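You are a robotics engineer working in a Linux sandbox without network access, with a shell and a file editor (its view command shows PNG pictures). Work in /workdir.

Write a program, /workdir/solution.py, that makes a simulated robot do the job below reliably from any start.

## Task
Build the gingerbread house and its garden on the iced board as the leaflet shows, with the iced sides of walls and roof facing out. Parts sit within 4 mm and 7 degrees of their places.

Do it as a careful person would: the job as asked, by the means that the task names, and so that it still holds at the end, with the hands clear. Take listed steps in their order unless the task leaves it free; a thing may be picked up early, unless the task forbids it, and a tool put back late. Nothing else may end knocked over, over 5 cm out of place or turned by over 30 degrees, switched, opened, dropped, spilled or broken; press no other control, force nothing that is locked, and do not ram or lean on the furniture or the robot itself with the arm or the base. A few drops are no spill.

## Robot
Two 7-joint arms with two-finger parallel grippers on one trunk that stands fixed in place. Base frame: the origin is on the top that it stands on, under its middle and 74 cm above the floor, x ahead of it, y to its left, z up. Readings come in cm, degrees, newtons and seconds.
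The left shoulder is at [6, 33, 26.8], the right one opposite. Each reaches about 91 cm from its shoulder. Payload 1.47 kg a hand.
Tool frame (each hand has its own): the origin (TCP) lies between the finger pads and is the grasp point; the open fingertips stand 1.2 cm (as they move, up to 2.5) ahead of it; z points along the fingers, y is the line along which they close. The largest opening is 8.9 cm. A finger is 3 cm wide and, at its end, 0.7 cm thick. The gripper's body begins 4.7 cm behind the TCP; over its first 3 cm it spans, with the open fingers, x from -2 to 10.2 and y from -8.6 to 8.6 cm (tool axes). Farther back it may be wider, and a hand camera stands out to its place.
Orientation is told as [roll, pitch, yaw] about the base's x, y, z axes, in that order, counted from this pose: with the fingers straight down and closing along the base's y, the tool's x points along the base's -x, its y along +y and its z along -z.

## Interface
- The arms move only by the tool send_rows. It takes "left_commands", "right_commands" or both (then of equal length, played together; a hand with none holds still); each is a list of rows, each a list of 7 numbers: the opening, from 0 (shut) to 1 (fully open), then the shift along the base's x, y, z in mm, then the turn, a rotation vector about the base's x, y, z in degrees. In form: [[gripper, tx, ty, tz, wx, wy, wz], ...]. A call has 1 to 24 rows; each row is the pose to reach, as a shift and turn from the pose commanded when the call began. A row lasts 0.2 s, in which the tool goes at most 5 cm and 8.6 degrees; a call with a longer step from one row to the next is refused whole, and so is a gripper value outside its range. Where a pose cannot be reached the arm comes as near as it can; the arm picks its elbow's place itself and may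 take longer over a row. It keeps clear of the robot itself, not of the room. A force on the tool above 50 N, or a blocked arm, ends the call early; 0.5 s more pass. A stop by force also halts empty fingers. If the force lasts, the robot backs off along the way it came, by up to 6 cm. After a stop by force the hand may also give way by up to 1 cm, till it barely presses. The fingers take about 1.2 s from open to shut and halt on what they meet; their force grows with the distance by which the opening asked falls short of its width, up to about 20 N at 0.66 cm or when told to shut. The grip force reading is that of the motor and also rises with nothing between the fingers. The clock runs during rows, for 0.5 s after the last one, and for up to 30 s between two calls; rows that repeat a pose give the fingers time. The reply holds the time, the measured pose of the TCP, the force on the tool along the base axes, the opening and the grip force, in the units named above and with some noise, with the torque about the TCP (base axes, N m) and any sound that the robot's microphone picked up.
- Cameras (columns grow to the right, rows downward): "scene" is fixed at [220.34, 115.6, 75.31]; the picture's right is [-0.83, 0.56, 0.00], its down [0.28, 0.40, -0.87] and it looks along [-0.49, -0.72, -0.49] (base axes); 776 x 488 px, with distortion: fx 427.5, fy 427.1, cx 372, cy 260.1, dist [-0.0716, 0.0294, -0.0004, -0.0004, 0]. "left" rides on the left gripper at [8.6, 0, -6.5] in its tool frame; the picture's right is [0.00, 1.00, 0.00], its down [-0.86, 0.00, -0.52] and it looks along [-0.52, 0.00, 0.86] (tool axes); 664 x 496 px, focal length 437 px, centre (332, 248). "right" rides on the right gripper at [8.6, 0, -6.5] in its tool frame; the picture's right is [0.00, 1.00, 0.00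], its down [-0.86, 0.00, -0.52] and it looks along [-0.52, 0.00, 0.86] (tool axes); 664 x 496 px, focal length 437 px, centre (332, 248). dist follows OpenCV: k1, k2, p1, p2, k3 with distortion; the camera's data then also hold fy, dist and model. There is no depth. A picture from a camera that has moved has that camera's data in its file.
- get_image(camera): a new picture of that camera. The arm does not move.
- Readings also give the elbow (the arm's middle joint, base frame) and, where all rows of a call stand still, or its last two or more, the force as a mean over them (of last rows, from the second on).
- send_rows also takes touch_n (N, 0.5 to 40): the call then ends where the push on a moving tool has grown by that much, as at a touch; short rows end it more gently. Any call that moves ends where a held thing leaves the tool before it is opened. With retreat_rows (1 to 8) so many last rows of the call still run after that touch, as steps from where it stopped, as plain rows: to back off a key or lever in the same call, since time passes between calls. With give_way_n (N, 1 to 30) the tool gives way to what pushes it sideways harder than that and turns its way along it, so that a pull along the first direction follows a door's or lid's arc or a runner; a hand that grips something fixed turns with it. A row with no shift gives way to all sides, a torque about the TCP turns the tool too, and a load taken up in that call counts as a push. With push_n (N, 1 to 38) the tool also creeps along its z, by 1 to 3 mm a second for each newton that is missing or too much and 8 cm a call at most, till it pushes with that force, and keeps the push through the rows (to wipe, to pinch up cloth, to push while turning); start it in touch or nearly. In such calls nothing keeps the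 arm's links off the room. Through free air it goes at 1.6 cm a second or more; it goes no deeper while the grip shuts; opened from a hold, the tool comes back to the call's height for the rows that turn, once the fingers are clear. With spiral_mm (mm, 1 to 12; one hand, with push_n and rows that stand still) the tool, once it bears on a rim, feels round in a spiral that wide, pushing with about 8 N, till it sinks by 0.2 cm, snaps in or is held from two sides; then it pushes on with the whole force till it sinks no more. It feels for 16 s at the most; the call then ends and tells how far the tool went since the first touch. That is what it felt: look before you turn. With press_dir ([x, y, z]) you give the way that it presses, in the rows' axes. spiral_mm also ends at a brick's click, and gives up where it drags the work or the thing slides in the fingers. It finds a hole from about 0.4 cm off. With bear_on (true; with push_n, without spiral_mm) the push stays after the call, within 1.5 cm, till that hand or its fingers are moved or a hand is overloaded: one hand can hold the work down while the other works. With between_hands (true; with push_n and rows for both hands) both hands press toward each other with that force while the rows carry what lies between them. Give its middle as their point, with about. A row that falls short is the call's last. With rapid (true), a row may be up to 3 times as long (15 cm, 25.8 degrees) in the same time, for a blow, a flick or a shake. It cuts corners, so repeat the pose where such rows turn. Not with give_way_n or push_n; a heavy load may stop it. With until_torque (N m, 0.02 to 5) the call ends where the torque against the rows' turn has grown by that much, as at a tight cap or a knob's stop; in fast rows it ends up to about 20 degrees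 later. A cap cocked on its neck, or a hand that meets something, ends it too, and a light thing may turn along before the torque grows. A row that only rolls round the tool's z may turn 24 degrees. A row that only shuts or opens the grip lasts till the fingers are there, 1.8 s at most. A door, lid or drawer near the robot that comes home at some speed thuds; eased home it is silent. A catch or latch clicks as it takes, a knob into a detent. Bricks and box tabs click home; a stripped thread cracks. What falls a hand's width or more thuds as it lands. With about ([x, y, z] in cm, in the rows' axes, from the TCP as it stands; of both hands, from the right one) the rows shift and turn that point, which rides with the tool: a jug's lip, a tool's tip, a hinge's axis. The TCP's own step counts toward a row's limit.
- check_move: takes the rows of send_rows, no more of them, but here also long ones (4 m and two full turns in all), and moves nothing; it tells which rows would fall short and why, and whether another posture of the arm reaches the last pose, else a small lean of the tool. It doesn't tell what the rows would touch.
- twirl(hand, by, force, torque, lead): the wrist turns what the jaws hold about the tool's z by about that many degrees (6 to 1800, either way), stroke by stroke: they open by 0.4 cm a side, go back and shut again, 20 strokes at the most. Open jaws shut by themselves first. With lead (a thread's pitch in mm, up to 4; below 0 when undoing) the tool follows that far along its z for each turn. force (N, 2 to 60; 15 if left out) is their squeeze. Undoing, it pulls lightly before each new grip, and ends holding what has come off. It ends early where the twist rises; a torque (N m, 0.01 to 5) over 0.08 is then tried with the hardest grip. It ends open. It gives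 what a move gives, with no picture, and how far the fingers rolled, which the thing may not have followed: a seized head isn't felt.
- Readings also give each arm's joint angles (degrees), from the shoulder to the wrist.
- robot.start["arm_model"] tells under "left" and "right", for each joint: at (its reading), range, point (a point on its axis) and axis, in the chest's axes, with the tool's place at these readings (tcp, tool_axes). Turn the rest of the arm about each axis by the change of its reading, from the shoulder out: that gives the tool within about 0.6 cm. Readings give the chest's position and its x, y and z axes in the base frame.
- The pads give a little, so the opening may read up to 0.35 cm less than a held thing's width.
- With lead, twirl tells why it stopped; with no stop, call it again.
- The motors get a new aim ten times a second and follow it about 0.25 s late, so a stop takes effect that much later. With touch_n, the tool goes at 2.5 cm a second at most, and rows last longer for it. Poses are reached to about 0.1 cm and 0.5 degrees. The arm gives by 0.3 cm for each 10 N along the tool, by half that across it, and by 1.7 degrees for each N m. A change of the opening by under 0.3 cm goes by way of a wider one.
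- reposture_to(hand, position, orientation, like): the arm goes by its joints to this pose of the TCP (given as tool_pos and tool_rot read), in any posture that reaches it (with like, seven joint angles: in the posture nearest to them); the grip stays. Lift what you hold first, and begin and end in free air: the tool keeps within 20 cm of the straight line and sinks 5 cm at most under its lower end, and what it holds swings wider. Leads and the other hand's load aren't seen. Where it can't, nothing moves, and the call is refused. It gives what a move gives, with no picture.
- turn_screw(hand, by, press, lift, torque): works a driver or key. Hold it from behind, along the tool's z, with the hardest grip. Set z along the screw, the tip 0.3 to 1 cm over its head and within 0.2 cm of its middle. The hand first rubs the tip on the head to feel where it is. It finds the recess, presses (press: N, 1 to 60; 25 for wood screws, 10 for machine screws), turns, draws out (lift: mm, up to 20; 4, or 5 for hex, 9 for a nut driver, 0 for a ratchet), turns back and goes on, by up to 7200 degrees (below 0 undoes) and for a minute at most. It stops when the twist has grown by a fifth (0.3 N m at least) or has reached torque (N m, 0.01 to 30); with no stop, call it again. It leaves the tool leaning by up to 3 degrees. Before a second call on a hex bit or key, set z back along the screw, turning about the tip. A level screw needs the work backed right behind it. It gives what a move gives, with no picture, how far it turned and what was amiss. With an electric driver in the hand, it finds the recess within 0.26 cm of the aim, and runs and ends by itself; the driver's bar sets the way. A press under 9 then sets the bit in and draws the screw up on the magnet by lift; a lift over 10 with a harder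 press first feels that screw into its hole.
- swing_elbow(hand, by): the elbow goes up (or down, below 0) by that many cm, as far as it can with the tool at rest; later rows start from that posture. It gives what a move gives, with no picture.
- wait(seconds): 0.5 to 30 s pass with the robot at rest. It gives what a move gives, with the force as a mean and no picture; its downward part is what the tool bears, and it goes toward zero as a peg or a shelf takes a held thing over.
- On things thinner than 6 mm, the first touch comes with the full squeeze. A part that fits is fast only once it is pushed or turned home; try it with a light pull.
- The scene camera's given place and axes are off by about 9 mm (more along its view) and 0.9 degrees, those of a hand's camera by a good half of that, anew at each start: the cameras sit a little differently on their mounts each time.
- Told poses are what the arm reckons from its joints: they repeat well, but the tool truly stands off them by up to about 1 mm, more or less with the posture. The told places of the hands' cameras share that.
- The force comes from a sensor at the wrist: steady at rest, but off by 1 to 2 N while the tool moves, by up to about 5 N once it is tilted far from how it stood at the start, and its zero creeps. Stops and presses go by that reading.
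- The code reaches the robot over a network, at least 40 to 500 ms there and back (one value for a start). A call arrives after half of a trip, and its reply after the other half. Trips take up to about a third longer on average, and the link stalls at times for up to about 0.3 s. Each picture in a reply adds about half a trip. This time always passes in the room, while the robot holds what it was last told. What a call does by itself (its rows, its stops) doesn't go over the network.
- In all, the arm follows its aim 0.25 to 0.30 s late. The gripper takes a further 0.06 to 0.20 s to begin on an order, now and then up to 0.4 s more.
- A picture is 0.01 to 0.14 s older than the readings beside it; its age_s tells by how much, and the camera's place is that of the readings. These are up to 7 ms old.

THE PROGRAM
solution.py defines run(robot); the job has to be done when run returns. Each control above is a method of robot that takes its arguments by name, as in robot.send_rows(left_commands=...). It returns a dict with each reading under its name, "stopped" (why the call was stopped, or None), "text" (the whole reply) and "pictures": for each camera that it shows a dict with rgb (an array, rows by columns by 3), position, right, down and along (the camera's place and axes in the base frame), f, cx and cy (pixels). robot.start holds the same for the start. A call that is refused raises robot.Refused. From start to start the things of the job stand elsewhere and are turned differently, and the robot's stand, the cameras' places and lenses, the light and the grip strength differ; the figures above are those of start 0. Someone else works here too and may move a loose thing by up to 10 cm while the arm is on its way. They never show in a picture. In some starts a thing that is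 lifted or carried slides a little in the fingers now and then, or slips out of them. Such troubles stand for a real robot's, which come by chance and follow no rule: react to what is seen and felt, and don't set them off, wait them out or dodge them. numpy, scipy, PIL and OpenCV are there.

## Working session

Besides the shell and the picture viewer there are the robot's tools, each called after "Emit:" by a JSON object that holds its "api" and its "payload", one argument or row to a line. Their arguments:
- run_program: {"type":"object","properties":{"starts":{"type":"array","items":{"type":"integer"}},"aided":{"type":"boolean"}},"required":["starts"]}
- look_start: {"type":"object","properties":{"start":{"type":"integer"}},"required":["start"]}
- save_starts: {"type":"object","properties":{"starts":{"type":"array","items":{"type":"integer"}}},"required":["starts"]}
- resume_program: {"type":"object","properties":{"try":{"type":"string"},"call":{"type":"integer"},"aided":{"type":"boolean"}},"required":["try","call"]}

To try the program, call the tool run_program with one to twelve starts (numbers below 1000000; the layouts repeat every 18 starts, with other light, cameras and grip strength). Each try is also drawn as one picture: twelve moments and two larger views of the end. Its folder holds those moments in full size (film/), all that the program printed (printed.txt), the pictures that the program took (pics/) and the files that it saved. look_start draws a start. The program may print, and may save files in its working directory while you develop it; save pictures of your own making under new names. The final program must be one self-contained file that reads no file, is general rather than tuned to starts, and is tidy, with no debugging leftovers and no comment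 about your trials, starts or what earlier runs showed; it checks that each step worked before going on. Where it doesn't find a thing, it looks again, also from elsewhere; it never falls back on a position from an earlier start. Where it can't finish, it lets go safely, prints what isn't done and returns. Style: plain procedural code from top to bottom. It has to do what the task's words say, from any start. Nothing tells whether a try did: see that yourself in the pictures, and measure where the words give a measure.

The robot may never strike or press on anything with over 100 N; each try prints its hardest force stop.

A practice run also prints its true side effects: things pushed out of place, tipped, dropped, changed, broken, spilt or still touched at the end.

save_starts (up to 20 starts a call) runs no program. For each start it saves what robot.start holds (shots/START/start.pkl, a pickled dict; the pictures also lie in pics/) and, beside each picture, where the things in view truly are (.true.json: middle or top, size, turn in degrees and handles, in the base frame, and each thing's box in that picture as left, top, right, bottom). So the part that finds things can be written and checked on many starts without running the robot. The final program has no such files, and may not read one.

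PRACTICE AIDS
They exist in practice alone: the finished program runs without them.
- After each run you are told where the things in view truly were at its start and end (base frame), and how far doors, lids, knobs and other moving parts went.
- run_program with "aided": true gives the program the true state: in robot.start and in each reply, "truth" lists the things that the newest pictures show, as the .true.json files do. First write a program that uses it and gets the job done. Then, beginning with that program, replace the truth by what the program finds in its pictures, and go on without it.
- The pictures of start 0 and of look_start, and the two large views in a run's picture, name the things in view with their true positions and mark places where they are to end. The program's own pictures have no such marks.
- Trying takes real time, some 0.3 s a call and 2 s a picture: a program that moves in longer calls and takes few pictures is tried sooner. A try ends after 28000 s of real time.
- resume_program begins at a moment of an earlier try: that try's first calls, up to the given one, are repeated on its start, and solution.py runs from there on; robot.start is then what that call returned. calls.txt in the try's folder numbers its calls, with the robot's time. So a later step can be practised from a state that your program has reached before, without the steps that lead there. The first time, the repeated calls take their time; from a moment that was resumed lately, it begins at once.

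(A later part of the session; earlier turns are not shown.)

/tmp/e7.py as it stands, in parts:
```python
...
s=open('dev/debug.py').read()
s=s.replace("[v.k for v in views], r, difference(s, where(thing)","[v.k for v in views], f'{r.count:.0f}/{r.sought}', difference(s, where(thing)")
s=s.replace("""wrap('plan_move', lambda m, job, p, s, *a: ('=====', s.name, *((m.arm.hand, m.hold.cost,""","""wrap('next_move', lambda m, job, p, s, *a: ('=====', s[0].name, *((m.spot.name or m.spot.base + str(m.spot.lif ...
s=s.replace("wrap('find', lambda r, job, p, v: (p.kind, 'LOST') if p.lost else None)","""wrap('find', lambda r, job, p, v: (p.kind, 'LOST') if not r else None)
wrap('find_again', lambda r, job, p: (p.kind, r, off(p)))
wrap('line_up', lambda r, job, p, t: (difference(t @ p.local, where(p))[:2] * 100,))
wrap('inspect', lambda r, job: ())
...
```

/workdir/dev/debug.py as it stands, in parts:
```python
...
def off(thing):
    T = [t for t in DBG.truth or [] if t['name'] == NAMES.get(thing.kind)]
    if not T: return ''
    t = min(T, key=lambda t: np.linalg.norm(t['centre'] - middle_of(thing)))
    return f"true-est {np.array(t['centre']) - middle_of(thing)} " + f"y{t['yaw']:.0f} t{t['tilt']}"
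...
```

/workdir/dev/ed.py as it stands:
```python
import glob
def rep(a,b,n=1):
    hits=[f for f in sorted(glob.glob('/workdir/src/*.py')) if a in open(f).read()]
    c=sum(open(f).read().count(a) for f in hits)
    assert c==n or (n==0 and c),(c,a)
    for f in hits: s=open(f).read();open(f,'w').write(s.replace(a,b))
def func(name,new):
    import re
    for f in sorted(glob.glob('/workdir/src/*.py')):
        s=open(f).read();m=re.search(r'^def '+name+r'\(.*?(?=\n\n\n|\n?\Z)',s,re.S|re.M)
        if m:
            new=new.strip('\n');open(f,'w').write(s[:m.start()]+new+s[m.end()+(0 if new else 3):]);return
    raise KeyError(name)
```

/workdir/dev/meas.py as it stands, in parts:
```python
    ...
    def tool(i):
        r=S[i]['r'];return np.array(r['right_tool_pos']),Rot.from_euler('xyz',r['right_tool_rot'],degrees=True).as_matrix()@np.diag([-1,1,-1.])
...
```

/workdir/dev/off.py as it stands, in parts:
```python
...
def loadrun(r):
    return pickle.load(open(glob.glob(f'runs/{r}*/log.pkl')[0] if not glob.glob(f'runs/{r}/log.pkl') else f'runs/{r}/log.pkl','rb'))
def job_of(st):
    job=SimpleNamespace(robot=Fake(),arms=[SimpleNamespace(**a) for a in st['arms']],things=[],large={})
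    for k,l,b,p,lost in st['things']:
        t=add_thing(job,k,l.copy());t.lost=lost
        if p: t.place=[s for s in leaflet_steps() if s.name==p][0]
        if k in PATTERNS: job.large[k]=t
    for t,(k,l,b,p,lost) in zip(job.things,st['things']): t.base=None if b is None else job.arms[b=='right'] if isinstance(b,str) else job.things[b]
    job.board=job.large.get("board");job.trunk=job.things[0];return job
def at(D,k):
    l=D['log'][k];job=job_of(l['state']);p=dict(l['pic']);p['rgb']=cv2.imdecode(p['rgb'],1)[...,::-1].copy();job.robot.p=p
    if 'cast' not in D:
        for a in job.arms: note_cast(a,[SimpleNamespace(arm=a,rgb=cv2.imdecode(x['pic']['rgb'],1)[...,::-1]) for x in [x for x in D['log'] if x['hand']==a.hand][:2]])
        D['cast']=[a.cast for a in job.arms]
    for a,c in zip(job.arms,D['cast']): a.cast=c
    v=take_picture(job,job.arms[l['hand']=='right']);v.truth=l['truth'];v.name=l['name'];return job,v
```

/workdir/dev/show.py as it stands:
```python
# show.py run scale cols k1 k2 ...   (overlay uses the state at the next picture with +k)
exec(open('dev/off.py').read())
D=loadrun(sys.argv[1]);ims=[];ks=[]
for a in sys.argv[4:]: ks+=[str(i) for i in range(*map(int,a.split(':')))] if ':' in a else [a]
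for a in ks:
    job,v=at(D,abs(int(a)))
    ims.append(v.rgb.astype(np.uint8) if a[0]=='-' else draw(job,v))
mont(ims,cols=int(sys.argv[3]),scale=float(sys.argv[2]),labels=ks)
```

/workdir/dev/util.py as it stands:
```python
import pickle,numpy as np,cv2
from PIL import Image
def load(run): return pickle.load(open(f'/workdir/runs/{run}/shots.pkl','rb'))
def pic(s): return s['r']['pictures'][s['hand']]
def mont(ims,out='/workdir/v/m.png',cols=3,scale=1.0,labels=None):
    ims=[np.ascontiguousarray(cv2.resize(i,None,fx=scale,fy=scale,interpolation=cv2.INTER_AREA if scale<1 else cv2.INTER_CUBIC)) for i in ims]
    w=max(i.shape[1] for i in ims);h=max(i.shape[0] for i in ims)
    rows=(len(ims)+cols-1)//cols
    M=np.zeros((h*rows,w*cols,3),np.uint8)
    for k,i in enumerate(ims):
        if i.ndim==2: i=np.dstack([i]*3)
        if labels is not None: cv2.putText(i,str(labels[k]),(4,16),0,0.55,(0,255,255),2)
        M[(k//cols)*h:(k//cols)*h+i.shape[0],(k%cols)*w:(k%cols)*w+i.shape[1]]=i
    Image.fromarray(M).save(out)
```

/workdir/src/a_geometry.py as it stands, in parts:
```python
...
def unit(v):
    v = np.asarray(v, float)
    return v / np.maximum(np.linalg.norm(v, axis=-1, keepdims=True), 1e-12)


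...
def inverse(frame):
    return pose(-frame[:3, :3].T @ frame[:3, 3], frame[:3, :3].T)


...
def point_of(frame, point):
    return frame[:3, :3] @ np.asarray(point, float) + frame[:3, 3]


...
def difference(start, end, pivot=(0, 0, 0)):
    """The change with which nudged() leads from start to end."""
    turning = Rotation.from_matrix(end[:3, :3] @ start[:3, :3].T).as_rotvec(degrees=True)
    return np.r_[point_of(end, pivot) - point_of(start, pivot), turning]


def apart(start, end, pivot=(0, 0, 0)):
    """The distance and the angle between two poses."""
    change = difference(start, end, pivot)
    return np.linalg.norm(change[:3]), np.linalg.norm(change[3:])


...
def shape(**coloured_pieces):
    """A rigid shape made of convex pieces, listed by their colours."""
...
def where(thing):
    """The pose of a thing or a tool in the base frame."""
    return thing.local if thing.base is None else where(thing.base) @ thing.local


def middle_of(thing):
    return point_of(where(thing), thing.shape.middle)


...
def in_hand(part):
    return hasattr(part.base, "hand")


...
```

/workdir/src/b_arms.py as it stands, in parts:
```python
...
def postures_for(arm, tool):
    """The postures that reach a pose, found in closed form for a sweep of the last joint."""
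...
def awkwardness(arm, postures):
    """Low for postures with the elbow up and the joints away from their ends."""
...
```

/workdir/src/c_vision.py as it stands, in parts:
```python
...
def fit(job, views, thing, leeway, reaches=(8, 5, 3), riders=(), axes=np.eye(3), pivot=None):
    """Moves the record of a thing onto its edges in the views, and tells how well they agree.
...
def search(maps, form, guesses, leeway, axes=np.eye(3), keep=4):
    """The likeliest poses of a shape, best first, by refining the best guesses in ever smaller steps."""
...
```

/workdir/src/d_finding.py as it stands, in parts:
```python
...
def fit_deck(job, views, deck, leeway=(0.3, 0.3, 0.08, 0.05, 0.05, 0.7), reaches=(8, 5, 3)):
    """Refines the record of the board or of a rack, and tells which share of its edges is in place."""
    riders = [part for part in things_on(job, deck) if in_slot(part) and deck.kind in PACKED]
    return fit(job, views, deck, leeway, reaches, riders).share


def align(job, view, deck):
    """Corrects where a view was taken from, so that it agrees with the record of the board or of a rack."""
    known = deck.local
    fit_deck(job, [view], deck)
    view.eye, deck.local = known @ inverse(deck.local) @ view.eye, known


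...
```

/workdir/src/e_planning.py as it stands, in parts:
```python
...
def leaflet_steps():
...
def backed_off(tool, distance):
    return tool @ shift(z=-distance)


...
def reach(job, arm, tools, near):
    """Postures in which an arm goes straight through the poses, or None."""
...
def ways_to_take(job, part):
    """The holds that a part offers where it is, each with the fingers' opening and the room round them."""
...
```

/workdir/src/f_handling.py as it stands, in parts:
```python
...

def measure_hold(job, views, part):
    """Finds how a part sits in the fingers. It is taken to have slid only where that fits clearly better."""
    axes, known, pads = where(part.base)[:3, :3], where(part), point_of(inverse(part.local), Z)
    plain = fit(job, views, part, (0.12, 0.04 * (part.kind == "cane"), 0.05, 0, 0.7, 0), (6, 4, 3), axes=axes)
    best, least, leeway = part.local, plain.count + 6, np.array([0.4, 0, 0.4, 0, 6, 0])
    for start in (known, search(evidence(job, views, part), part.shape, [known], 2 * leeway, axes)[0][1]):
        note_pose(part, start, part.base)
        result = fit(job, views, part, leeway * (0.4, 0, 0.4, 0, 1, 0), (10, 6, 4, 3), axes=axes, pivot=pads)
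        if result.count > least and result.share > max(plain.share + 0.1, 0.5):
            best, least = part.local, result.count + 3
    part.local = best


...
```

```bash
cd /workdir && cat > dev/t42.py <<'E'
exec(open('dev/off.py').read())
import re
N={'back gable':'gable with window','front gable':'gable with doorway','wall':'side wall cookie','door':'red door cookie','tree foot':'tree cookie with a foot','tree tip':'tree cookie with a tip','purple gumdrop':'gumdrop','orange gumdrop':'gumdrop'}
R=[]
for r in sys.argv[2:]:
    D=loadrun(r);L=open(f'runs/{r}/log.txt').read().split('\n');first=None;out={'left':[],'right':[]}
    for l in L:
        if '=====' in l: first=None;miss=0
        m=re.search(r'  hold \[(\d+)',l)
        if m:
            last=int(m[1])
            if first is None: first=last
        m=re.search(r'push_home (True|False) \[(.*?)\]',l)
        if m and m[1]=='False': miss+=1
        if m and m[1]=='True':
            job,v=at(D,first);p=[t for t in job.things if in_hand(t)][0];arm=p.base
            if p.kind not in N: continue
            A=where(arm)[:3,:3];s=where(p)
            res=fit(job,[v],p,(0.12,0.2,0.05,0,0.7,0),(8,6,4,3),axes=A)
            dy=(middle_of(p)-point_of(s,p.shape.middle))@A[:,1]
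            e=np.array(m[2].split(),float)@A[:,1]
            out[arm.hand].append(f'{p.kind[:2]+p.kind[-2:]} {dy*100:+.0f}/{-e*100:+.0f}m{miss}')
            R.append((r,arm.hand,p.kind,dy,e,miss,first))
    for h in out: print(r[-7:],h[0],*out[h],flush=True)
pickle.dump(R,open(sys.argv[1],'wb'))
E
export OMP_NUM_THREADS=1; (python3 dev/t42.py /tmp/a.pkl $(cd runs; ls -d 036* 032_start1* 032_start2[23]) > /tmp/a.txt 2>&1 &  python3 dev/t42.py /tmp/b.pkl $(cd runs; ls -d 033* 032_start27 032_start[34]*) > /tmp/b.txt 2>&1; wait); cat /tmp/a.txt /tmp/b.txt
```

```text
start18 l door -8/-4m2 trot -8/+0m0 trot -6/-2m1 trip -0/-2m0 trip -0/-1m0 orop -12/-1m0 puop -2/-3m0 puop -4/-4m1 orop -6/+2m0
start18 r bale -6/-6m0 wall -14/-8m5 wall -11/+0m2 frle +2/+3m0
start19 l door +9/-1m0 trot +1/-2m0 trot -2/-3m0 trip -0/-3m0 orop +1/-1m0 puop +9/-5m2 puop +6/-1m0 orop +6/+3m0
start19 r bale +8/+3m0 wall +4/+2m0 wall -0/+4m0 frle +5/-2m4 trip -0/+9m0
start22 l door -4/-1m0 trot -0/+0m0 trip -0/-7m0 orop -2/-2m0 puop -6/-2m0 puop -9/-4m4 orop -2/-4m0
start22 r bale -11/+1m1 wall -13/-3m5 wall -8/-2m0 frle -8/+2m0 trot -2/-0m2 trip +0/+1m0
start23 l door +5/+2m1 trot -4/-1m3 trip +0/+1m0 orop -3/-0m0 puop -4/+2m0 puop -1/+2m0 orop -1/-4m0
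start23 r bale +11/+3m1 wall -4/-1m0 wall +3/-1m0 frle +6/+0m0 trot +8/+3m0 trip +1/+1m0
start72 l door +4/+1m1 trot +5/+3m0 trot +2/-0m0 trip +9/+2m0 trip +8/-4m0 orop +10/-0m2 puop +4/-1m1 puop +10/+0m1 orop +7/+2m1
start72 r bale +2/-3m0 wall -0/+1m0 wall +6/+3m0 frle -3/+7m0
start75 l door -5/-5m1 trot -9/-7m1 trip +0/+2m0 orop -1/+1m0 puop -3/-1m0 puop -4/-0m0 orop -5/+1m1
start75 r bale +0/+3m0 wall -1/-3m0 wall -7/+2m1 frle -2/+0m1 trot +8/+8m18 trip -1/+9m0
start77 l door +6/+3m3 trot +0/+2m0 trip +0/-0m0 orop +3/+2m0 puop -3/-2m0 puop +6/-2m0 orop +6/+3m1
start77 r bale +3/-4m1 wall +3/+5m0 wall -2/+2m0 frle +2/-3m2 trot +7/-3m3 trip +0/+6m0
start78 l bale +7/-2m1 wall -1/-3m0 frle +0/+7m0 door -1/-1m0 trot -5/-1m2 trot -5/-0m1 trip +2/-2m0 trip +3/+5m0 orop +1/-0m0 puop +7/-7m0 puop -5/+0m0 orop +0/-4m0
start78 r wall +1/+5m0
start80 l trot +8/+4m1 puop +6/+2m1 orop +2/-1m0
start80 r bale -7/-1m0 wall +2/+1m0 wall +0/-1m0 frle -2/+1m1 door -2/+3m0 trot -7/-2m0 trip -0/-4m0 trip -0/+1m0 orop +0/+4m1 puop +11/+1m0
start81 l door -1/-5m0 trot +3/+3m1 trot +2/+4m0 trip +0/-4m0 orop +2/-0m1 puop -1/+3m0 puop +4/+2m0 orop +0/+1m0
start81 r bale +3/-2m0 wall -3/-1m0 wall +6/+1m0 frle -4/-3m0 trip +2/-3m0
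start85 l door +5/+1m0 trot +5/-1m1 trot +4/-2m0 trip +0/+4m0 orop +3/-2m0 puop +5/-1m1 puop +1/-6m0 orop +1/+2m1
start85 r bale +0/+3m0 wall -4/+1m0 wall +3/+1m2 frle -0/+1m0 trip +4/+4m0
start88 l door +10/+7m5 trot -2/-3m0 orop +5/-0m2 puop +5/-3m0 puop -7/+1m0 orop +1/-4m0
start88 r bale -2/-2m5 wall -3/-2m0 wall -3/-1m0 frle -10/-5m4 trot -0/-3m1 trip -0/+2m0 trip -0/+10m0
start27 l door -2/-2m0 door -2/-0m0 trot -6/-0m13 trot -6/+0m0 trip -0/-8m0 trip -0/+8m0 orop -1/-3m1 puop +2/+2m0 puop -3/-2m0 orop +2/+1m0 orop -2/+0m0
start27 r bale +5/+10m0 wall -3/-2m0 wall -4/-5m0 frle +5/+8m0
start31 l door +6/+1m11 trot +8/+3m0 trot +7/+1m0 trip -0/+9m0 orop +2/-2m0 puop +6/-1m3 puop +7/-8m0 puop +3/+2m0 orop +3/+1m0
start31 r bale +7/+5m0 wall +3/+4m2 wall +2/-3m0 frle +9/-4m1 trip +8/-3m0
start39 l door +5/+3m0 trot +4/+1m0 trip +0/-1m0 orop +4/+3m0 puop +4/-2m0 puop +6/-0m0 orop +5/+3m1
start39 r bale -4/-10m0 wall +1/+4m0 wall +1/+1m0 frle +3/+1m0 trot -2/+3m0 trip -2/-3m0
start44 l door +3/+1m0 trot +8/+0m2 trip +2/-6m0 puop +3/+1m1 orop +7/+1m0
start44 r bale +1/-4m0 wall +8/+5m2 wall +4/+1m0 frle +1/+2m0 trot -2/-5m0 trip +0/-10m0 orop +7/-0m1 puop +3/+2m0
start56 l door -4/+5m0 trot -11/+1m1 trip -0/+1m0 orop -4/-1m0 puop -3/-1m1 puop -8/-6m0 orop -0/+3m0 orop -3/+0m0
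start56 r bale +0/+0m0 wall -4/+2m0 wall -6/-4m0 frle -3/+3m0 trot +4/+3m0 trip +0/+3m0
start60 l bale +0/-6m0 wall -1/-5m2 frle -3/-0m0 door -5/+1m0 trot -5/+2m0 trot +6/+1m0 trip -0/+5m0 trip -0/+3m0 orop -2/-1m3 puop +5/+1m0 puop -0/+1m0 orop -7/+2m0
start60 r wall -14/+3m2
start61 l door -3/-1m0 trot -5/-2m0 trot -4/-4m1 trip -0/-6m0 orop -2/-5m0 puop +4/+1m0 puop -1/+7m0 orop -0/+3m1
start61 r bale +5/-6m0 wall -0/+1m2 wall -1/-1m0 frle +0/+3m0 trip -0/+8m0
start64 l
start64 r
start65 l door +7/+2m0 trot -3/-3m0 trot +4/+1m0 trip -0/+9m0 trip -0/+1m0 orop +4/-3m0 puop +4/-0m0 puop -1/-1m0 orop +5/-1m0
start65 r bale +1/-5m0 wall +5/+3m0 wall -4/-5m0 frle -1/+4m1
start68 l trot -4/+2m0 puop -3/+1m0
start68 r bale +6/-4m0 wall -3/-1m0 wall -1/+2m0 frle -5/+1m2 door -4/-4m0 trot -7/+4m4 trip -0/+9m0 trip -0/+4m0 puop -6/-3m0
start69 l door -3/-3m1 door -3/-2m1 trot +3/-1m0 trot +4/+2m2 trip +0/+3m0 trip +0/-4m0 orop +3/-2m0 puop +1/-5m0 puop +4/+4m0 orop +0/-0m1
start69 r bale -8/+5m0 wall -2/+2m0 wall +1/-1m0 frle +6/+3m0
start71 l door +1/+3m0 trot -1/+0m0 trot -4/+1m0 orop -1/-1m0 puop -3/-5m0 puop +3/+7m0 orop -9/+2m0
start71 r bale -11/+6m1 wall -15/-5m0 wall +4/+6m0 frle -4/-2m0 trip -0/-4m0 trip -0/+9m0
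```

```bash
cd /workdir && python3 - <<'E'
import pickle,numpy as np
R=pickle.load(open('/tmp/a.pkl','rb'))+pickle.load(open('/tmp/b.pkl','rb'))
for name,ks in dict(gable=['back gable','front gable'],wall=['wall'],door=['door'],foot=['tree foot'],gum=['purple gumdrop','orange gumdrop'],flat=['back gable','front gable','wall','door','tree foot']).items():
    A=np.array([r[3:6] for r in R if r[2] in ks]);dy,e,m=A.T;e=-e
    print(name,len(A),'sd dy %.3f e %.3f corr %.2f slope %.2f'%(dy.std(),e.std(),np.corrcoef(dy,e)[0,1],dy@e/(dy@dy)),'| missed: slope %.2f'%(dy[m>0]@e[m>0]/(dy[m>0]@dy[m>0])),*[f'|{a}-{b}: n{s.sum()} P{(m[s]>0).mean():.2f} mean{m[s].mean():.1f}' for a,b in((0,.025),(.025,.05),(.05,.075),(.075,.3)) for s in[(abs(dy)>=a)&(abs(dy)<b)] if s.any()])
E
```

```text
gable 46 sd dy 0.052 e 0.043 corr 0.04 slope 0.03 | missed: slope -0.11 |0-0.025: n17 P0.29 mean0.6 |0.025-0.05: n13 P0.23 mean0.5 |0.05-0.075: n8 P0.12 mean0.1 |0.075-0.3: n8 P0.62 mean1.0
wall 46 sd dy 0.053 e 0.031 corr 0.53 slope 0.28 | missed: slope 0.19 |0-0.025: n17 P0.12 mean0.2 |0.025-0.05: n18 P0.11 mean0.2 |0.05-0.075: n4 P0.25 mean0.2 |0.075-0.3: n7 P0.71 mean2.3
door 25 sd dy 0.049 e 0.030 corr 0.59 slope 0.36 | missed: slope 0.56 |0-0.025: n6 P0.00 mean0.0 |0.025-0.05: n11 P0.27 mean0.3 |0.05-0.075: n5 P0.80 mean3.2 |0.075-0.3: n3 P0.67 mean2.3
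foot 46 sd dy 0.052 e 0.027 corr 0.42 slope 0.22 | missed: slope 0.23 |0-0.025: n12 P0.17 mean0.2 |0.025-0.05: n15 P0.33 mean0.5 |0.05-0.075: n11 P0.55 mean2.2 |0.075-0.3: n8 P0.62 mean2.9
gum 93 sd dy 0.046 e 0.028 corr 0.08 slope 0.03 | missed: slope 0.09 |0-0.025: n32 P0.22 mean0.3 |0.025-0.05: n34 P0.24 mean0.3 |0.05-0.075: n19 P0.26 mean0.4 |0.075-0.3: n8 P0.50 mean1.1
flat 163 sd dy 0.052 e 0.034 corr 0.33 slope 0.20 | missed: slope 0.17 |0-0.025: n52 P0.17 mean0.3 |0.025-0.05: n57 P0.23 mean0.4 |0.05-0.075: n28 P0.43 mean1.5 |0.075-0.3: n26 P0.65 mean2.1
```

```bash
cd /workdir && cat > dev/t43.py <<'E'
exec(open('dev/off.py').read())
import re,inspect as _i
src=open('src/f_handling.py').read();m=re.search(r'^def measure_hold.*?(?=\n\n\n)',src,re.S|re.M)[0]
exec(m.replace('measure_hold','mh2').replace('0.04 * (part.kind == "cane")','0.04'))
R=[]
for r in sys.argv[2:]:
    D=loadrun(r);L=open(f'runs/{r}/log.txt').read().split('\n')
    for l in L:
        if '=====' in l: seq=[]
        m=re.search(r'  hold \[(\d+), (\d+)',l)
        if m: ks=int(m[1]),int(m[2])
        m=re.search(r'push_home (True|False) \[(.*?)\]',l)
        if m: seq.append((ks,m[1]=='True',np.array(m[2].split(),float)))
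        if m and m[1]=='True':
            held=None
            for ks,ok,e in seq:
                job,v0=at(D,ks[0]);v1=at(D,ks[1])[1];p=[t for t in job.things if in_hand(t)][0];arm=p.base
                if p.kind not in('door','tree foot','wall','back gable','front gable') or np.linalg.norm(middle_of(p)-middle_of(job.board))>14: break
                j2=job_of(D['log'][max(ks)+1]['state']);old=[t for t in j2.things if in_hand(t)][0].local
                fit_deck(job,[v0],job.board);align(job,v1,job.board)
                if held is not None: p.local=held
                y0=p.local[1,3] if held is None else y0
                mh2(job,[v0,v1],p);held=p.local;A=where(arm)[:3,:3];P=where(p)[:3,:3]
                d=A@(held[:3,3]-old[:3,3]);eo=P.T@e;dn=P.T@d
                R.append((r,p.kind,ks[0],ok,eo[0],eo[1],dn[0],dn[1],len(seq)))
                if len(seq)>10: print(r,p.kind,ks,ok,(eo[:2]*100).round(),((eo+dn)[:2]*100).round(),difference(old,held)[4].round(1),flush=True)
pickle.dump(R,open(sys.argv[1],'wb'))
E
export OMP_NUM_THREADS=1; (python3 dev/t43.py /tmp/a.pkl $(cd runs; ls -d 036* 032_start1* 032_start2[23]) > /tmp/a.txt 2>&1 &  python3 dev/t43.py /tmp/b.pkl $(cd runs; ls -d 033* 032_start27 032_start[34]*) > /tmp/b.txt 2>&1; wait); cat /tmp/a.txt /tmp/b.txt
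python3 - <<'E'
import pickle,numpy as np
from scipy.stats import norm
from scipy.optimize import minimize
R=pickle.load(open('/tmp/a.pkl','rb'))+pickle.load(open('/tmp/b.pkl','rb'))
for name,ks in dict(gable=['back gable','front gable'],wall=['wall'],small=['door','tree foot']).items():
    A=np.array([r[3:8] for r in R if r[1] in ks],float);ok,ex,ey,dx,dy=A.T
    def nll(p,a,b):
        t,sx,sy=np.exp(p);f=lambda u,s:norm.cdf((t-u)/s)-norm.cdf((-t-u)/s)
        P=(f(ex+a*dx,sx)*f(ey+b*dy,sy)).clip(1e-3,1-1e-3);return -(ok*np.log(P)+(1-ok)*np.log(1-P)).sum()
    print(name,len(A),int(ok.sum()))
    for a in (0,1): print('  a',a,*[f"b{b}: {m.fun:.1f}" for b in(0,.3,.5,.7,1) for m in [minimize(nll,np.log([.06,.04,.04]),args=(a,b),method='Nelder-Mead')]])
E
```

```text
036_start75 tree foot (104, 103) False [-4. -3.] [  2. -11.] 0.3
036_start75 tree foot (105, 106) False [-1. -0.] [ 6. -8.] 0.4
036_start75 tree foot (107, 108) False [ 6. -2.] [13. -8.] 0.7
036_start75 tree foot (109, 110) False [-2. -1.] [ 4. -7.] 0.3
036_start75 tree foot (111, 112) False [-0. -0.] [ 6. -8.] 0.2
036_start75 tree foot (113, 114) False [-3.  1.] [ 2. -6.] 0.1
036_start75 tree foot (115, 116) False [-6. -3.] [  0. -11.] 0.1
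036_start75 tree foot (117, 118) False [ 1. -6.] [  9. -15.] 0.1
036_start75 tree foot (119, 120) False [ 2. -2.] [ 11. -14.] 0.1
036_start75 tree foot (121, 122) False [-6. -1.] [  5. -14.] 0.4
036_start75 tree foot (123, 124) False [-4. -0.] [ 2. -6.] 0.5
036_start75 tree foot (125, 126) False [-2. -4.] [  6. -15.] 0.4
036_start75 tree foot (127, 128) False [ 2. -4.] [  7. -10.] 0.4
036_start75 tree foot (129, 130) False [-9. 10.] [-2.  1.] 0.4
036_start75 tree foot (131, 132) False [ 0. -6.] [ 11. -18.] 0.2
036_start75 tree foot (133, 134) False [-2. -1.] [ 5. -9.] -0.2
036_start75 tree foot (135, 136) False [-5.  2.] [ 2. -7.] 0.0
036_start75 tree foot (137, 138) False [-11.   2.] [-5. -4.] 0.0
036_start75 tree foot (139, 140) True [1. 8.] [ 9. -2.] 0.1
032_start27 tree foot (86, 85) False [-1. -2.] [-4. -7.] 0.1
032_start27 tree foot (87, 88) False [-4. -4.] [-9. -9.] 0.1
032_start27 tree foot (89, 90) False [-1. -1.] [-5. -6.] 0.1
032_start27 tree foot (91, 92) False [-0. -7.] [ -5. -14.] 0.1
032_start27 tree foot (93, 94) False [-0. -1.] [-6. -8.] 0.3
032_start27 tree foot (95, 96) False [-5.  3.] [-9. -1.] 0.4
032_start27 tree foot (97, 98) False [-1.  1.] [-6. -4.] 0.5
032_start27 tree foot (99, 100) False [-5. -6.] [-11. -11.] 0.4
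032_start27 tree foot (101, 102) False [-6.  3.] [-13.  -6.] 0.4
032_start27 tree foot (103, 104) False [-2.  1.] [-15. -13.] 0.7
032_start27 tree foot (105, 106) False [-11.   1.] [-15.  -3.] 0.4
032_start27 tree foot (107, 108) False [-8.  3.] [-14.  -4.] 0.8
032_start27 tree foot (109, 110) False [-7.  6.] [-12.  -0.] 0.8
032_start27 tree foot (111, 112) True [0. 0.] [-7. -9.] 1.4
gable 33 23
  a 0 b0: 20.2 b0.3: 19.0 b0.5: 16.4 b0.7: 19.0 b1: 19.0
  a 1 b0: 20.1 b0.3: 19.1 b0.5: 16.8 b0.7: 16.6 b1: 19.0Traceback (most recent call last):
  File "<stdin>", line 6, in <module>
ValueError: not enough values to unpack (expected 5, got 0)
```

```bash
cd /workdir && cat > dev/t43.py <<'E'
exec(open('dev/off.py').read())
import re,inspect as _i
src=open('keep/src_034/f_handling.py').read();m=re.search(r'^def measure_hold.*?(?=\n\n\n)',src,re.S|re.M)[0]
exec(m.replace('measure_hold','mh2').replace('0.04 * (part.kind == "cane")','0.04'))
R=[];S={s.name:s for s in leaflet_steps()}
for r in sys.argv[2:]:
    D=loadrun(r);L=open(f'runs/{r}/log.txt').read().split('\n')
    for l in L:
        if '=====' in l: seq=[];spot=next((s for n,s in S.items() if f'===== {n} {n} ' in l),None)
        m=re.search(r'  hold \[(\d+), (\d+)',l)
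        if m: ks=int(m[1]),int(m[2]);pos=None
        m=re.search(r'stop send_rows \w+ (\[.*?\])',l)
        if m: pos=np.array(eval(m[1]))
        m=re.search(r'push_home (True|False) \[(.*?)\]',l)
        if m: seq.append((ks,m[1]=='True',pos))
        if m and m[1]=='True' and spot and spot.kind in('door','tree foot','wall','back gable','front gable','purple gumdrop','orange gumdrop'):
            held=None
            for ks,ok,pos in seq:
                job,v0=at(D,ks[0]);v1=at(D,ks[1])[1];p=[t for t in job.things if in_hand(t)][0];arm=p.base
                j2=job_of(D['log'][max(ks)+1]['state']);p2=[t for t in j2.things if in_hand(t)][0];old=p2.local
                target=min((where(j2.board)@f for f in spot.poses),key=lambda f:apart(f,where(p))[1]);tool=target@inverse(old)
                if pos is None: pos=where(p2.base)[:3,3]
                fit_deck(job,[v0],job.board);align(job,v1,job.board)
                if held is not None: p.local=held
                mh2(job,[v0,v1],p);held=p.local;A=tool[:3,:3]*(1,1,0);A[2]=0;A[:,0]=unit(A[:,0])
                eo=A.T@(pos-tool[:3,3]);dn=A.T@(tool[:3,:3]@(held[:3,3]-old[:3,3]))
                R.append((r,p.kind,ks[0],ok,eo[0],eo[1],dn[0],dn[1],len(seq)))
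                if len(seq)>5: print(r,p.kind,ks,ok,(eo[:2]*100).round(),((eo+dn)[:2]*100).round(),difference(old,held)[4].round(1),flush=True)
pickle.dump(R,open(sys.argv[1],'wb'))
E
export OMP_NUM_THREADS=1; (python3 dev/t43.py /tmp/a.pkl $(cd runs; ls -d 036* 032_start1* 032_start2[23]) > /tmp/a.txt 2>&1 &  python3 dev/t43.py /tmp/b.pkl $(cd runs; ls -d 033* 032_start27 032_start[34]*) > /tmp/b.txt 2>&1; wait); cat /tmp/a.txt /tmp/b.txt | cut -c10-
cat > dev/t44.py <<'E'
import pickle,numpy as np
from scipy.stats import norm
from scipy.optimize import minimize
R=pickle.load(open('/tmp/a.pkl','rb'))+pickle.load(open('/tmp/b.pkl','rb'))
for name,ks in dict(gable=['back gable','front gable'],wall=['wall'],small=['door','tree foot'],gum=['purple gumdrop','orange gumdrop']).items():
    A=np.array([r[3:8] for r in R if r[1] in ks],float);ok,ex,ey,dx,dy=A.T
    def nll(p,a,b):
        t,sx,sy=np.exp(p);f=lambda u,s:norm.cdf((t-u)/s)-norm.cdf((-t-u)/s)
        P=(f(ex+a*dx,sx)*f(ey+b*dy,sy)).clip(1e-3,1-1e-3);return -(ok*np.log(P)+(1-ok)*np.log(1-P)).sum()
    print(name,len(A),int(ok.sum()))
    for a in (0,1): print('  a',a,*[f"b{b}: {m.fun:.1f} {(np.exp(m.x)*100).round(1)}" for b in(0,.3,.5,.7,1) for m in [minimize(nll,np.log([.06,.04,.04]),args=(a,b),method='Nelder-Mead')]])
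E
python3 dev/t44.py
```

```text
18 wall (40, 39) False [10.  2.] [ 16. -11.] 0.1
18 wall (41, 42) False [4. 1.] [  9. -10.] 0.1
18 wall (43, 44) False [-3. -5.] [  1. -16.] 0.1
18 wall (45, 46) False [ 1. -1.] [  6. -13.] 0.0
18 wall (47, 48) False [ 3. -8.] [  9. -22.] 0.1
18 wall (49, 50) True [0. 3.] [ 5. -7.] 0.0
22 wall (34, 33) False [-2.  4.] [ 1. -9.] 0.0
22 wall (35, 36) False [-0. -3.] [  2. -13.] 0.0
22 wall (37, 38) False [6. 2.] [  9. -10.] 0.0
22 wall (39, 40) False [-6. -8.] [ -2. -21.] 0.0
22 wall (41, 42) False [1. 2.] [  4. -13.] -0.0
22 wall (43, 44) True [1. 6.] [ 3. -2.] -0.0
75 tree foot (104, 103) False [-3.  0.] [3. 8.] 0.3
75 tree foot (105, 106) False [-4.  2.] [ 3. 10.] 0.4
75 tree foot (107, 108) False [8. 5.] [14. 11.] 0.7
75 tree foot (109, 110) False [2. 1.] [8. 7.] 0.3
75 tree foot (111, 112) False [-3.  4.] [ 4. 12.] 0.2
75 tree foot (113, 114) False [ 0. -3.] [5. 3.] 0.1
75 tree foot (115, 116) False [-5. -7.] [1. 1.] 0.1
75 tree foot (117, 118) False [9. 9.] [16. 19.] 0.1
75 tree foot (119, 120) False [13.  3.] [22. 15.] 0.1
75 tree foot (121, 122) False [-2.  1.] [ 9. 13.] 0.4
75 tree foot (123, 124) False [ 6. -6.] [12. -0.] 0.5
75 tree foot (125, 126) False [-6. 11.] [ 2. 22.] 0.4
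75 tree foot (127, 128) False [-1. -3.] [5. 3.] 0.4
75 tree foot (129, 130) False [  2. -11.] [ 9. -2.] 0.4
75 tree foot (131, 132) False [5. 5.] [15. 16.] 0.2
75 tree foot (133, 134) False [ -1. -10.] [ 5. -1.] -0.2
75 tree foot (135, 136) False [ 4. -6.] [11.  3.] 0.0
75 tree foot (137, 138) False [-1. -9.] [ 4. -2.] 0.0
75 tree foot (139, 140) True [ 1. -7.] [9. 3.] 0.1
88 back gable (25, 24) False [-6.  4.] [-6.  2.] -0.0
88 back gable (26, 27) False [-0. -8.] [-0. -9.] 0.0
88 back gable (28, 29) False [5. 2.] [5. 1.] -0.0
88 back gable (30, 31) False [ 0. -5.] [ 1. -8.] 0.0
88 back gable (32, 33) False [ 3. -2.] [ 3. -5.] 0.1
88 back gable (34, 35) True [-1.  4.] [-2. -1.] 0.0
88 door (71, 70) False [ 1. -1.] [-0.  7.] 0.0
88 door (72, 73) False [-0.  0.] [-1.  6.] 0.0
88 door (74, 75) False [ 1. -6.] [ 1. -3.] 0.1
88 door (76, 77) False [10. -2.] [10. -1.] 0.1
88 door (78, 79) False [-12.  -6.] [-13.  -2.] -0.2
88 door (80, 81) True [ 2. -5.] [ 1. -2.] -0.2
 (most recent call last):
workdir/dev/t43.py", line 20, in <module>
b_of(D['log'][max(ks)+1]['state']);p2=[t for t in j2.things if in_hand(t)][0];old=p2.local
                                      ~~~~~~~~~~~~~~~~~~~~~~~~~~~~~~~~~~~~^^^
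r: list index out of range
gable 57 35
  a 0 b0: 38.0 [34.2 18.6 35.5] b0.3: 35.9 [6.9 1.  5.6] b0.5: 34.5 [8.3 3.1 5.4] b0.7: 33.6 [9.3 4.1 5.6] b1: 33.3 [11.2  5.4  6.8]
  a 1 b0: 36.5 [14.9  0.  16. ] b0.3: 36.0 [11.   5.4  8.4] b0.5: 34.8 [10.4  6.   5.9] b0.7: 32.9 [11.9 10.4  0.6] b1: 33.3 [12.3  6.2  7.4]
wall 39 24
  a 0 b0: 23.8 [7.6 7.4 0. ] b0.3: 21.1 [5.1 4.2 0.5] b0.5: 16.7 [5.7 3.8 0. ] b0.7: 14.3 [6.1 3.6 1.3] b1: 11.1 [7.7 4.1 1.1]
  a 1 b0: 22.6 [7.6 6.6 0. ] b0.3: 20.4 [6.3 4.7 1.5] b0.5: 17.2 [5.9 4.1 0.4] b0.7: 14.9 [7.  4.2 1.6] b1: 11.7 [8.1 4.5 1.1]
small 129 58
  a 0 b0: 82.4 [6.2 7.9 1.9] b0.3: 76.4 [5.2 6.  1.2] b0.5: 74.0 [5.5 6.  1.1] b0.7: 74.6 [6.5 7.1 1.4] b1: 75.4 [8.3 9.3 1.8]
  a 1 b0: 74.7 [6.  5.5 2.4] b0.3: 69.8 [5.3 5.1 1.3] b0.5: 68.5 [5.6 5.3 1.1] b0.7: 69.0 [6.4 5.8 1.5] b1: 70.5 [7.8 6.8 2.1]
gum 69 48
  a 0 b0: 41.5 [7.7 1.8 6.3] b0.3: 40.7 [8.5 6.  3.8] b0.5: 39.6 [8.2 6.  2.7] b0.7: 38.6 [7.6 2.  5.4] b1: 37.3 [8.2 2.5 5.2]
  a 1 b0: 41.3 [7.8 2.1 6.3] b0.3: 40.2 [8.  5.8 3. ] b0.5: 38.9 [7.2 1.7 5.2] b0.7: 37.9 [7.3 1.8 5. ] b1: 36.8 [8.1 2.5 5. ]
```

```bash
cd /workdir && sed -i 's/j2=job_of(D\[.log.\]\[max(ks)+1\]\[.state.\]);p2=\[t for t in j2.things if in_hand(t)\]\[0\];old=p2.local/j2=job_of(D["log"][max(ks)+1]["state"]);p2=([t for t in j2.things if in_hand(t)]+[p])[0];old=p2.local/' dev/t43.py; cp /tmp/a.pkl /tmp/a0.pkl; export OMP_NUM_THREADS=1; (python3 dev/t43.py /tmp/b.pkl $(cd runs; ls -d 033*) > /tmp/b.txt 2>&1 & python3 dev/t43.py /tmp/c.pkl $(cd runs; ls -d 032_start27 032_start[34]*) > /tmp/c.txt 2>&1; wait); cat /tmp/b.txt /tmp/c.txt | cut -c10-; python3 -c "
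import pickle
pickle.dump(pickle.load(open('/tmp/a0.pkl','rb'))+pickle.load(open('/tmp/c.pkl','rb')),open('/tmp/a.pkl','wb'))"; python3 dev/t44.py
```

```text
27 tree foot (86, 85) False [2. 0.] [ 5. -5.] 0.1
27 tree foot (87, 88) False [ 3. -5.] [  7. -10.] 0.1
27 tree foot (89, 90) False [-2.  2.] [ 2. -3.] 0.1
27 tree foot (91, 92) False [-4. -8.] [  0. -15.] 0.1
27 tree foot (93, 94) False [-6. -2.] [-1. -9.] 0.3
27 tree foot (95, 96) False [-1.  6.] [3. 2.] 0.4
27 tree foot (97, 98) False [-5.  4.] [-1. -1.] 0.5
27 tree foot (99, 100) False [ -4. -11.] [  1. -16.] 0.4
27 tree foot (101, 102) False [0. 2.] [ 8. -7.] 0.4
27 tree foot (103, 104) False [-6. -7.] [  7. -21.] 0.7
27 tree foot (105, 106) False [2. 3.] [ 6. -1.] 0.4
27 tree foot (107, 108) False [-4.  8.] [1. 1.] 0.8
27 tree foot (109, 110) False [-7.  6.] [-2.  1.] 0.8
27 tree foot (111, 112) True [-1.  9.] [6. 1.] 1.4
31 door (59, 58) False [-2.  2.] [-4.  7.] 0.0
31 door (60, 61) False [ 1. -5.] [ 2. -5.] 0.0
31 door (62, 63) False [ 2. -1.] [2. 1.] 0.0
31 door (64, 65) False [12. -4.] [12.  0.] 0.1
31 door (66, 67) False [4. 2.] [3. 8.] -0.1
31 door (68, 69) False [-7. -2.] [-9.  3.] -0.2
31 door (70, 71) False [2. 6.] [-0.  9.] -0.0
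31 door (72, 73) False [ 3. -5.] [ 2. -5.] -0.1
31 door (74, 75) False [10. -4.] [10. -5.] -0.0
31 door (76, 77) False [-0. 10.] [-1. 14.] 0.0
31 door (78, 79) False [ 5. -3.] [ 5. -3.] 0.0
31 door (80, 81) True [-2. -5.] [-2. -4.] 0.0
gable 72 46
  a 0 b0: 47.1 [41372654.7        0.  45302664. ] b0.3: 44.8 [9.  5.3 5.6] b0.5: 42.7 [8.9 5.1 4.9] b0.7: 41.4 [9.5 5.2 5.2] b1: 41.9 [10.8  0.   8.3]
  a 1 b0: 45.9 [13.   5.9 11.6] b0.3: 43.9 [10.1  6.   6.1] b0.5: 42.3 [9.9 5.8 5.1] b0.7: 41.1 [10.4  5.9  5.2] b1: 40.0 [10.5  0.1  7.9]
wall 71 46
  a 0 b0: 41.9 [7.6 6.7 0. ] b0.3: 37.1 [5.7 4.3 0. ] b0.5: 34.0 [6.  3.9 1.2] b0.7: 30.3 [6.6 3.9 1.5] b1: 28.4 [8.8 5.1 1.9]
  a 1 b0: 40.0 [7.1 5.6 0.1] b0.3: 35.6 [5.7 3.8 0. ] b0.5: 32.2 [6.4 4.1 0. ] b0.7: 30.5 [7.2 4.3 1.6] b1: 28.8 [9.1 5.4 1.9]
small 157 73
  a 0 b0: 100.3 [6.5 7.2 3. ] b0.3: 92.6 [5.4 5.8 1.6] b0.5: 89.4 [5.5 5.8 1.3] b0.7: 89.8 [6.3 6.5 1.7] b1: 90.6 [8.  8.7 1.7]
  a 1 b0: 94.4 [6.2 5.2 3.3] b0.3: 87.8 [5.4 4.9 1.7] b0.5: 85.8 [5.6 5.1 1.4] b0.7: 86.3 [6.2 5.7 1.7] b1: 87.9 [7.8 7.5 1.8]
gum 124 90
  a 0 b0: 72.1 [11.7  8.3  6.1] b0.3: 71.1 [9.3 6.9 3.8] b0.5: 70.2 [8.8 6.5 3. ] b0.7: 69.4 [9.3 6.8 3. ] b1: 68.4 [10.3  6.7  4.6]
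  a 1 b0: 71.8 [10.8  7.5  5.6] b0.3: 70.6 [8.6 6.1 3.2] b0.5: 69.6 [8.5 6.1 2.8] b0.7: 68.8 [9.  6.5 2.8] b1: 68.0 [10.2  6.8  4.2]
```

```bash
cd /workdir && python3 - <<'E'
exec(open('dev/ed.py').read())
rep('''    plain = fit(job, views, part, (0.12, 0.04 * (part.kind == "cane"), 0.05, 0, 0.7, 0), (6, 4, 3), axes=axes)''',
'''    across = 0 if part.kind in ("roof", "chimney", "tree tip") else 0.04    # only the board's cuts need this
    plain = fit(job, views, part, (0.12, across, 0.05, 0, 0.7, 0), (6, 4, 3), axes=axes)''')
E
cat > /tmp/q.py <<'E'
exec(open('dev/off.py').read())
D=loadrun('036_start80')
for k in (129,131):
    job=job_of(D['log'][k]['state']);p=[t for t in job.things if t.kind=='cane' and t.base is None][0];print(where(p));arm=job.arms[0];print(arm.posture,arm.swing)
    for h,g,room in ways_to_take(job,p):
        T=where(p)@h.tool;r=reach(job,arm,[backed_off(T,6),T],arm.posture)
        Q=postures_for(arm,backed_off(T,6));Q2=postures_for(arm,T)
        print(h.width,h.cost,h.tool[:3,3],T[:3,2],g,round(room,2),len(Q),len(Q2),len(Q) and awkwardness(arm,Q).min().round(1),r and (r[1].round(),awkwardness(arm,r)))
E
python3 /tmp/q.py; python3 dev/show.py 036_start80 1 2 129 131 132 136
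```

```text
[[ 0.24  0.53 -0.82 31.48]
 [ 0.34  0.74  0.58 28.94]
 [ 0.91 -0.42 -0.    0.45]
 [ 0.    0.    0.    1.  ]]
[ 43.4 -60.9 -38.2 165.7 -34.   66.4  -6.1] -165
[[-0.58 -0.   -0.81 30.52]
 [-0.81 -0.    0.58 29.62]
 [-0.    1.   -0.    0.5 ]
 [ 0.    0.    0.    1.  ]]
[ 38.  -55.2 -47.3 175.1 -45.1  58.5  -1.7] -165
8.1 2.5 [-0.19  1.15  4.19] [ 0.  0. -1.] 8.88 0.3 191 172 3.5 (array([ 53., -40., -75., 175., -69.,  42., -68.]), array([3.52, 4.65]))
8.1 2.5 [-0.19  1.15  4.19] [ 0.  0. -1.] 8.88 0.3 165 148 3.2 (array([ 53., -40., -75., 175., -69.,  41., 112.]), array([3.68, 4.92]))
8.0 1.5 [0.49 1.18 4.04] [ 0.  0. -1.] 8.88 0.35 180 162 3.8 (array([ 56., -44., -77., 175., -72.,  45., -74.]), array([3.82, 4.88]))
8.0 1.5 [0.49 1.18 4.04] [ 0.  0. -1.] 8.88 0.35 161 144 3.7 (array([ 56., -44., -77., 175., -72.,  45., 106.]), array([3.91, 5.07]))
8.0 2.5 [-0.21  1.18  4.08] [ 0.  0. -1.] 8.88 0.6 184 166 3.4 (array([ 52., -38., -73., 175., -67.,  39., -78.]), array([3.41, 4.56]))
8.0 2.5 [-0.21  1.18  4.08] [ 0.  0. -1.] 8.88 0.6 167 148 3.1 (array([ 52., -38., -73., 175., -67.,  39., 102.]), array([3.45, 4.7 ]))
0.96 0.0 [0.  2.1 4.2] [ 0.  0. -1.] 2.36 0.6 170 138 3.0 (array([ 54., -52., -76., 175., -72.,  53.,  12.]), array([3.04, 4.78]))
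0.96 0.0 [0.  2.1 4.2] [ 0.  0. -1.] 2.36 0.6 182 162 3.4 (array([  58.,  -69.,  -83.,  174.,  -81.,   70., -164.]), array([8.62, 8.17]))
0.96 0.5 [0.  2.1 3.2] [ 0.  0. -1.] 2.36 0.6 192 160 2.1 None
0.96 0.5 [0.  2.1 3.2] [ 0.  0. -1.] 2.36 0.6 194 178 2.6 None
0.96 1.0 [0.  2.1 2.1] [ 0.  0. -1.] 2.36 0.6 222 177 1.4 None
0.96 1.0 [0.  2.1 2.1] [ 0.  0. -1.] 2.36 0.6 222 187 2.1 None
0.96 1.5 [0.  2.1 1. ] [ 0.  0. -1.] 2.36 0.6 220 207 1.3 (array([ 25., -18., -25., 175., -20.,  22., -16.]), array([1.35, 1.86]))
0.96 1.5 [0.  2.1 1. ] [ 0.  0. -1.] 2.36 0.6 220 209 2.1 (array([ -9., -17.,  22., 175.,  17.,  22., 140.]), array([2.05, 2.41]))
0.96 0.2 [0.   2.4  4.84] [ 0.21 -0.15 -0.97] 2.36 0.6 123 124 6.2 (array([ -19.,   -5.,  -13.,  169., -130.,  -17.,   64.]), array([6.18, 4.75]))
0.96 0.2 [0.   2.4  4.84] [ 0.21 -0.15 -0.97] 2.36 0.6 149 155 6.2 (array([  -2.,   -5.,  -29.,  167., -135.,  -16., -110.]), array([6.21, 5.35]))
0.96 0.7 [0.   2.4  3.84] [ 0.21 -0.15 -0.97] 2.36 0.6 123 131 6.1 (array([ -18.,   -4.,  -11.,  167., -129.,  -16.,   66.]), array([6.11, 4.66]))
0.96 0.7 [0.   2.4  3.84] [ 0.21 -0.15 -0.97] 2.36 0.6 149 157 6.1 (array([   7.,   -5.,  -34.,  166., -135.,  -15., -106.]), array([6.13, 5.44]))
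0.96 0.6 [0.   2.52 5.25] [ 0.41 -0.29 -0.87] 2.36 0.6 84 102 6.1 None
0.96 0.6 [0.   2.52 5.25] [ 0.41 -0.29 -0.87] 2.36 0.6 86 110 6.7 None
0.96 1.1 [0.   2.52 4.05] [ 0.41 -0.29 -0.87] 2.36 0.6 76 100 6.0 None
0.96 1.1 [0.   2.52 4.05] [ 0.41 -0.29 -0.87] 2.36 0.6 86 116 6.6 None
0.96 1.0 [0.   2.43 5.63] [ 0.57 -0.41 -0.71] 2.36 0.6 117 124 6.4 None
0.96 1.5 [0.   2.43 4.43] [ 0.57 -0.41 -0.71] 2.36 0.6 110 122 7.1 None
```

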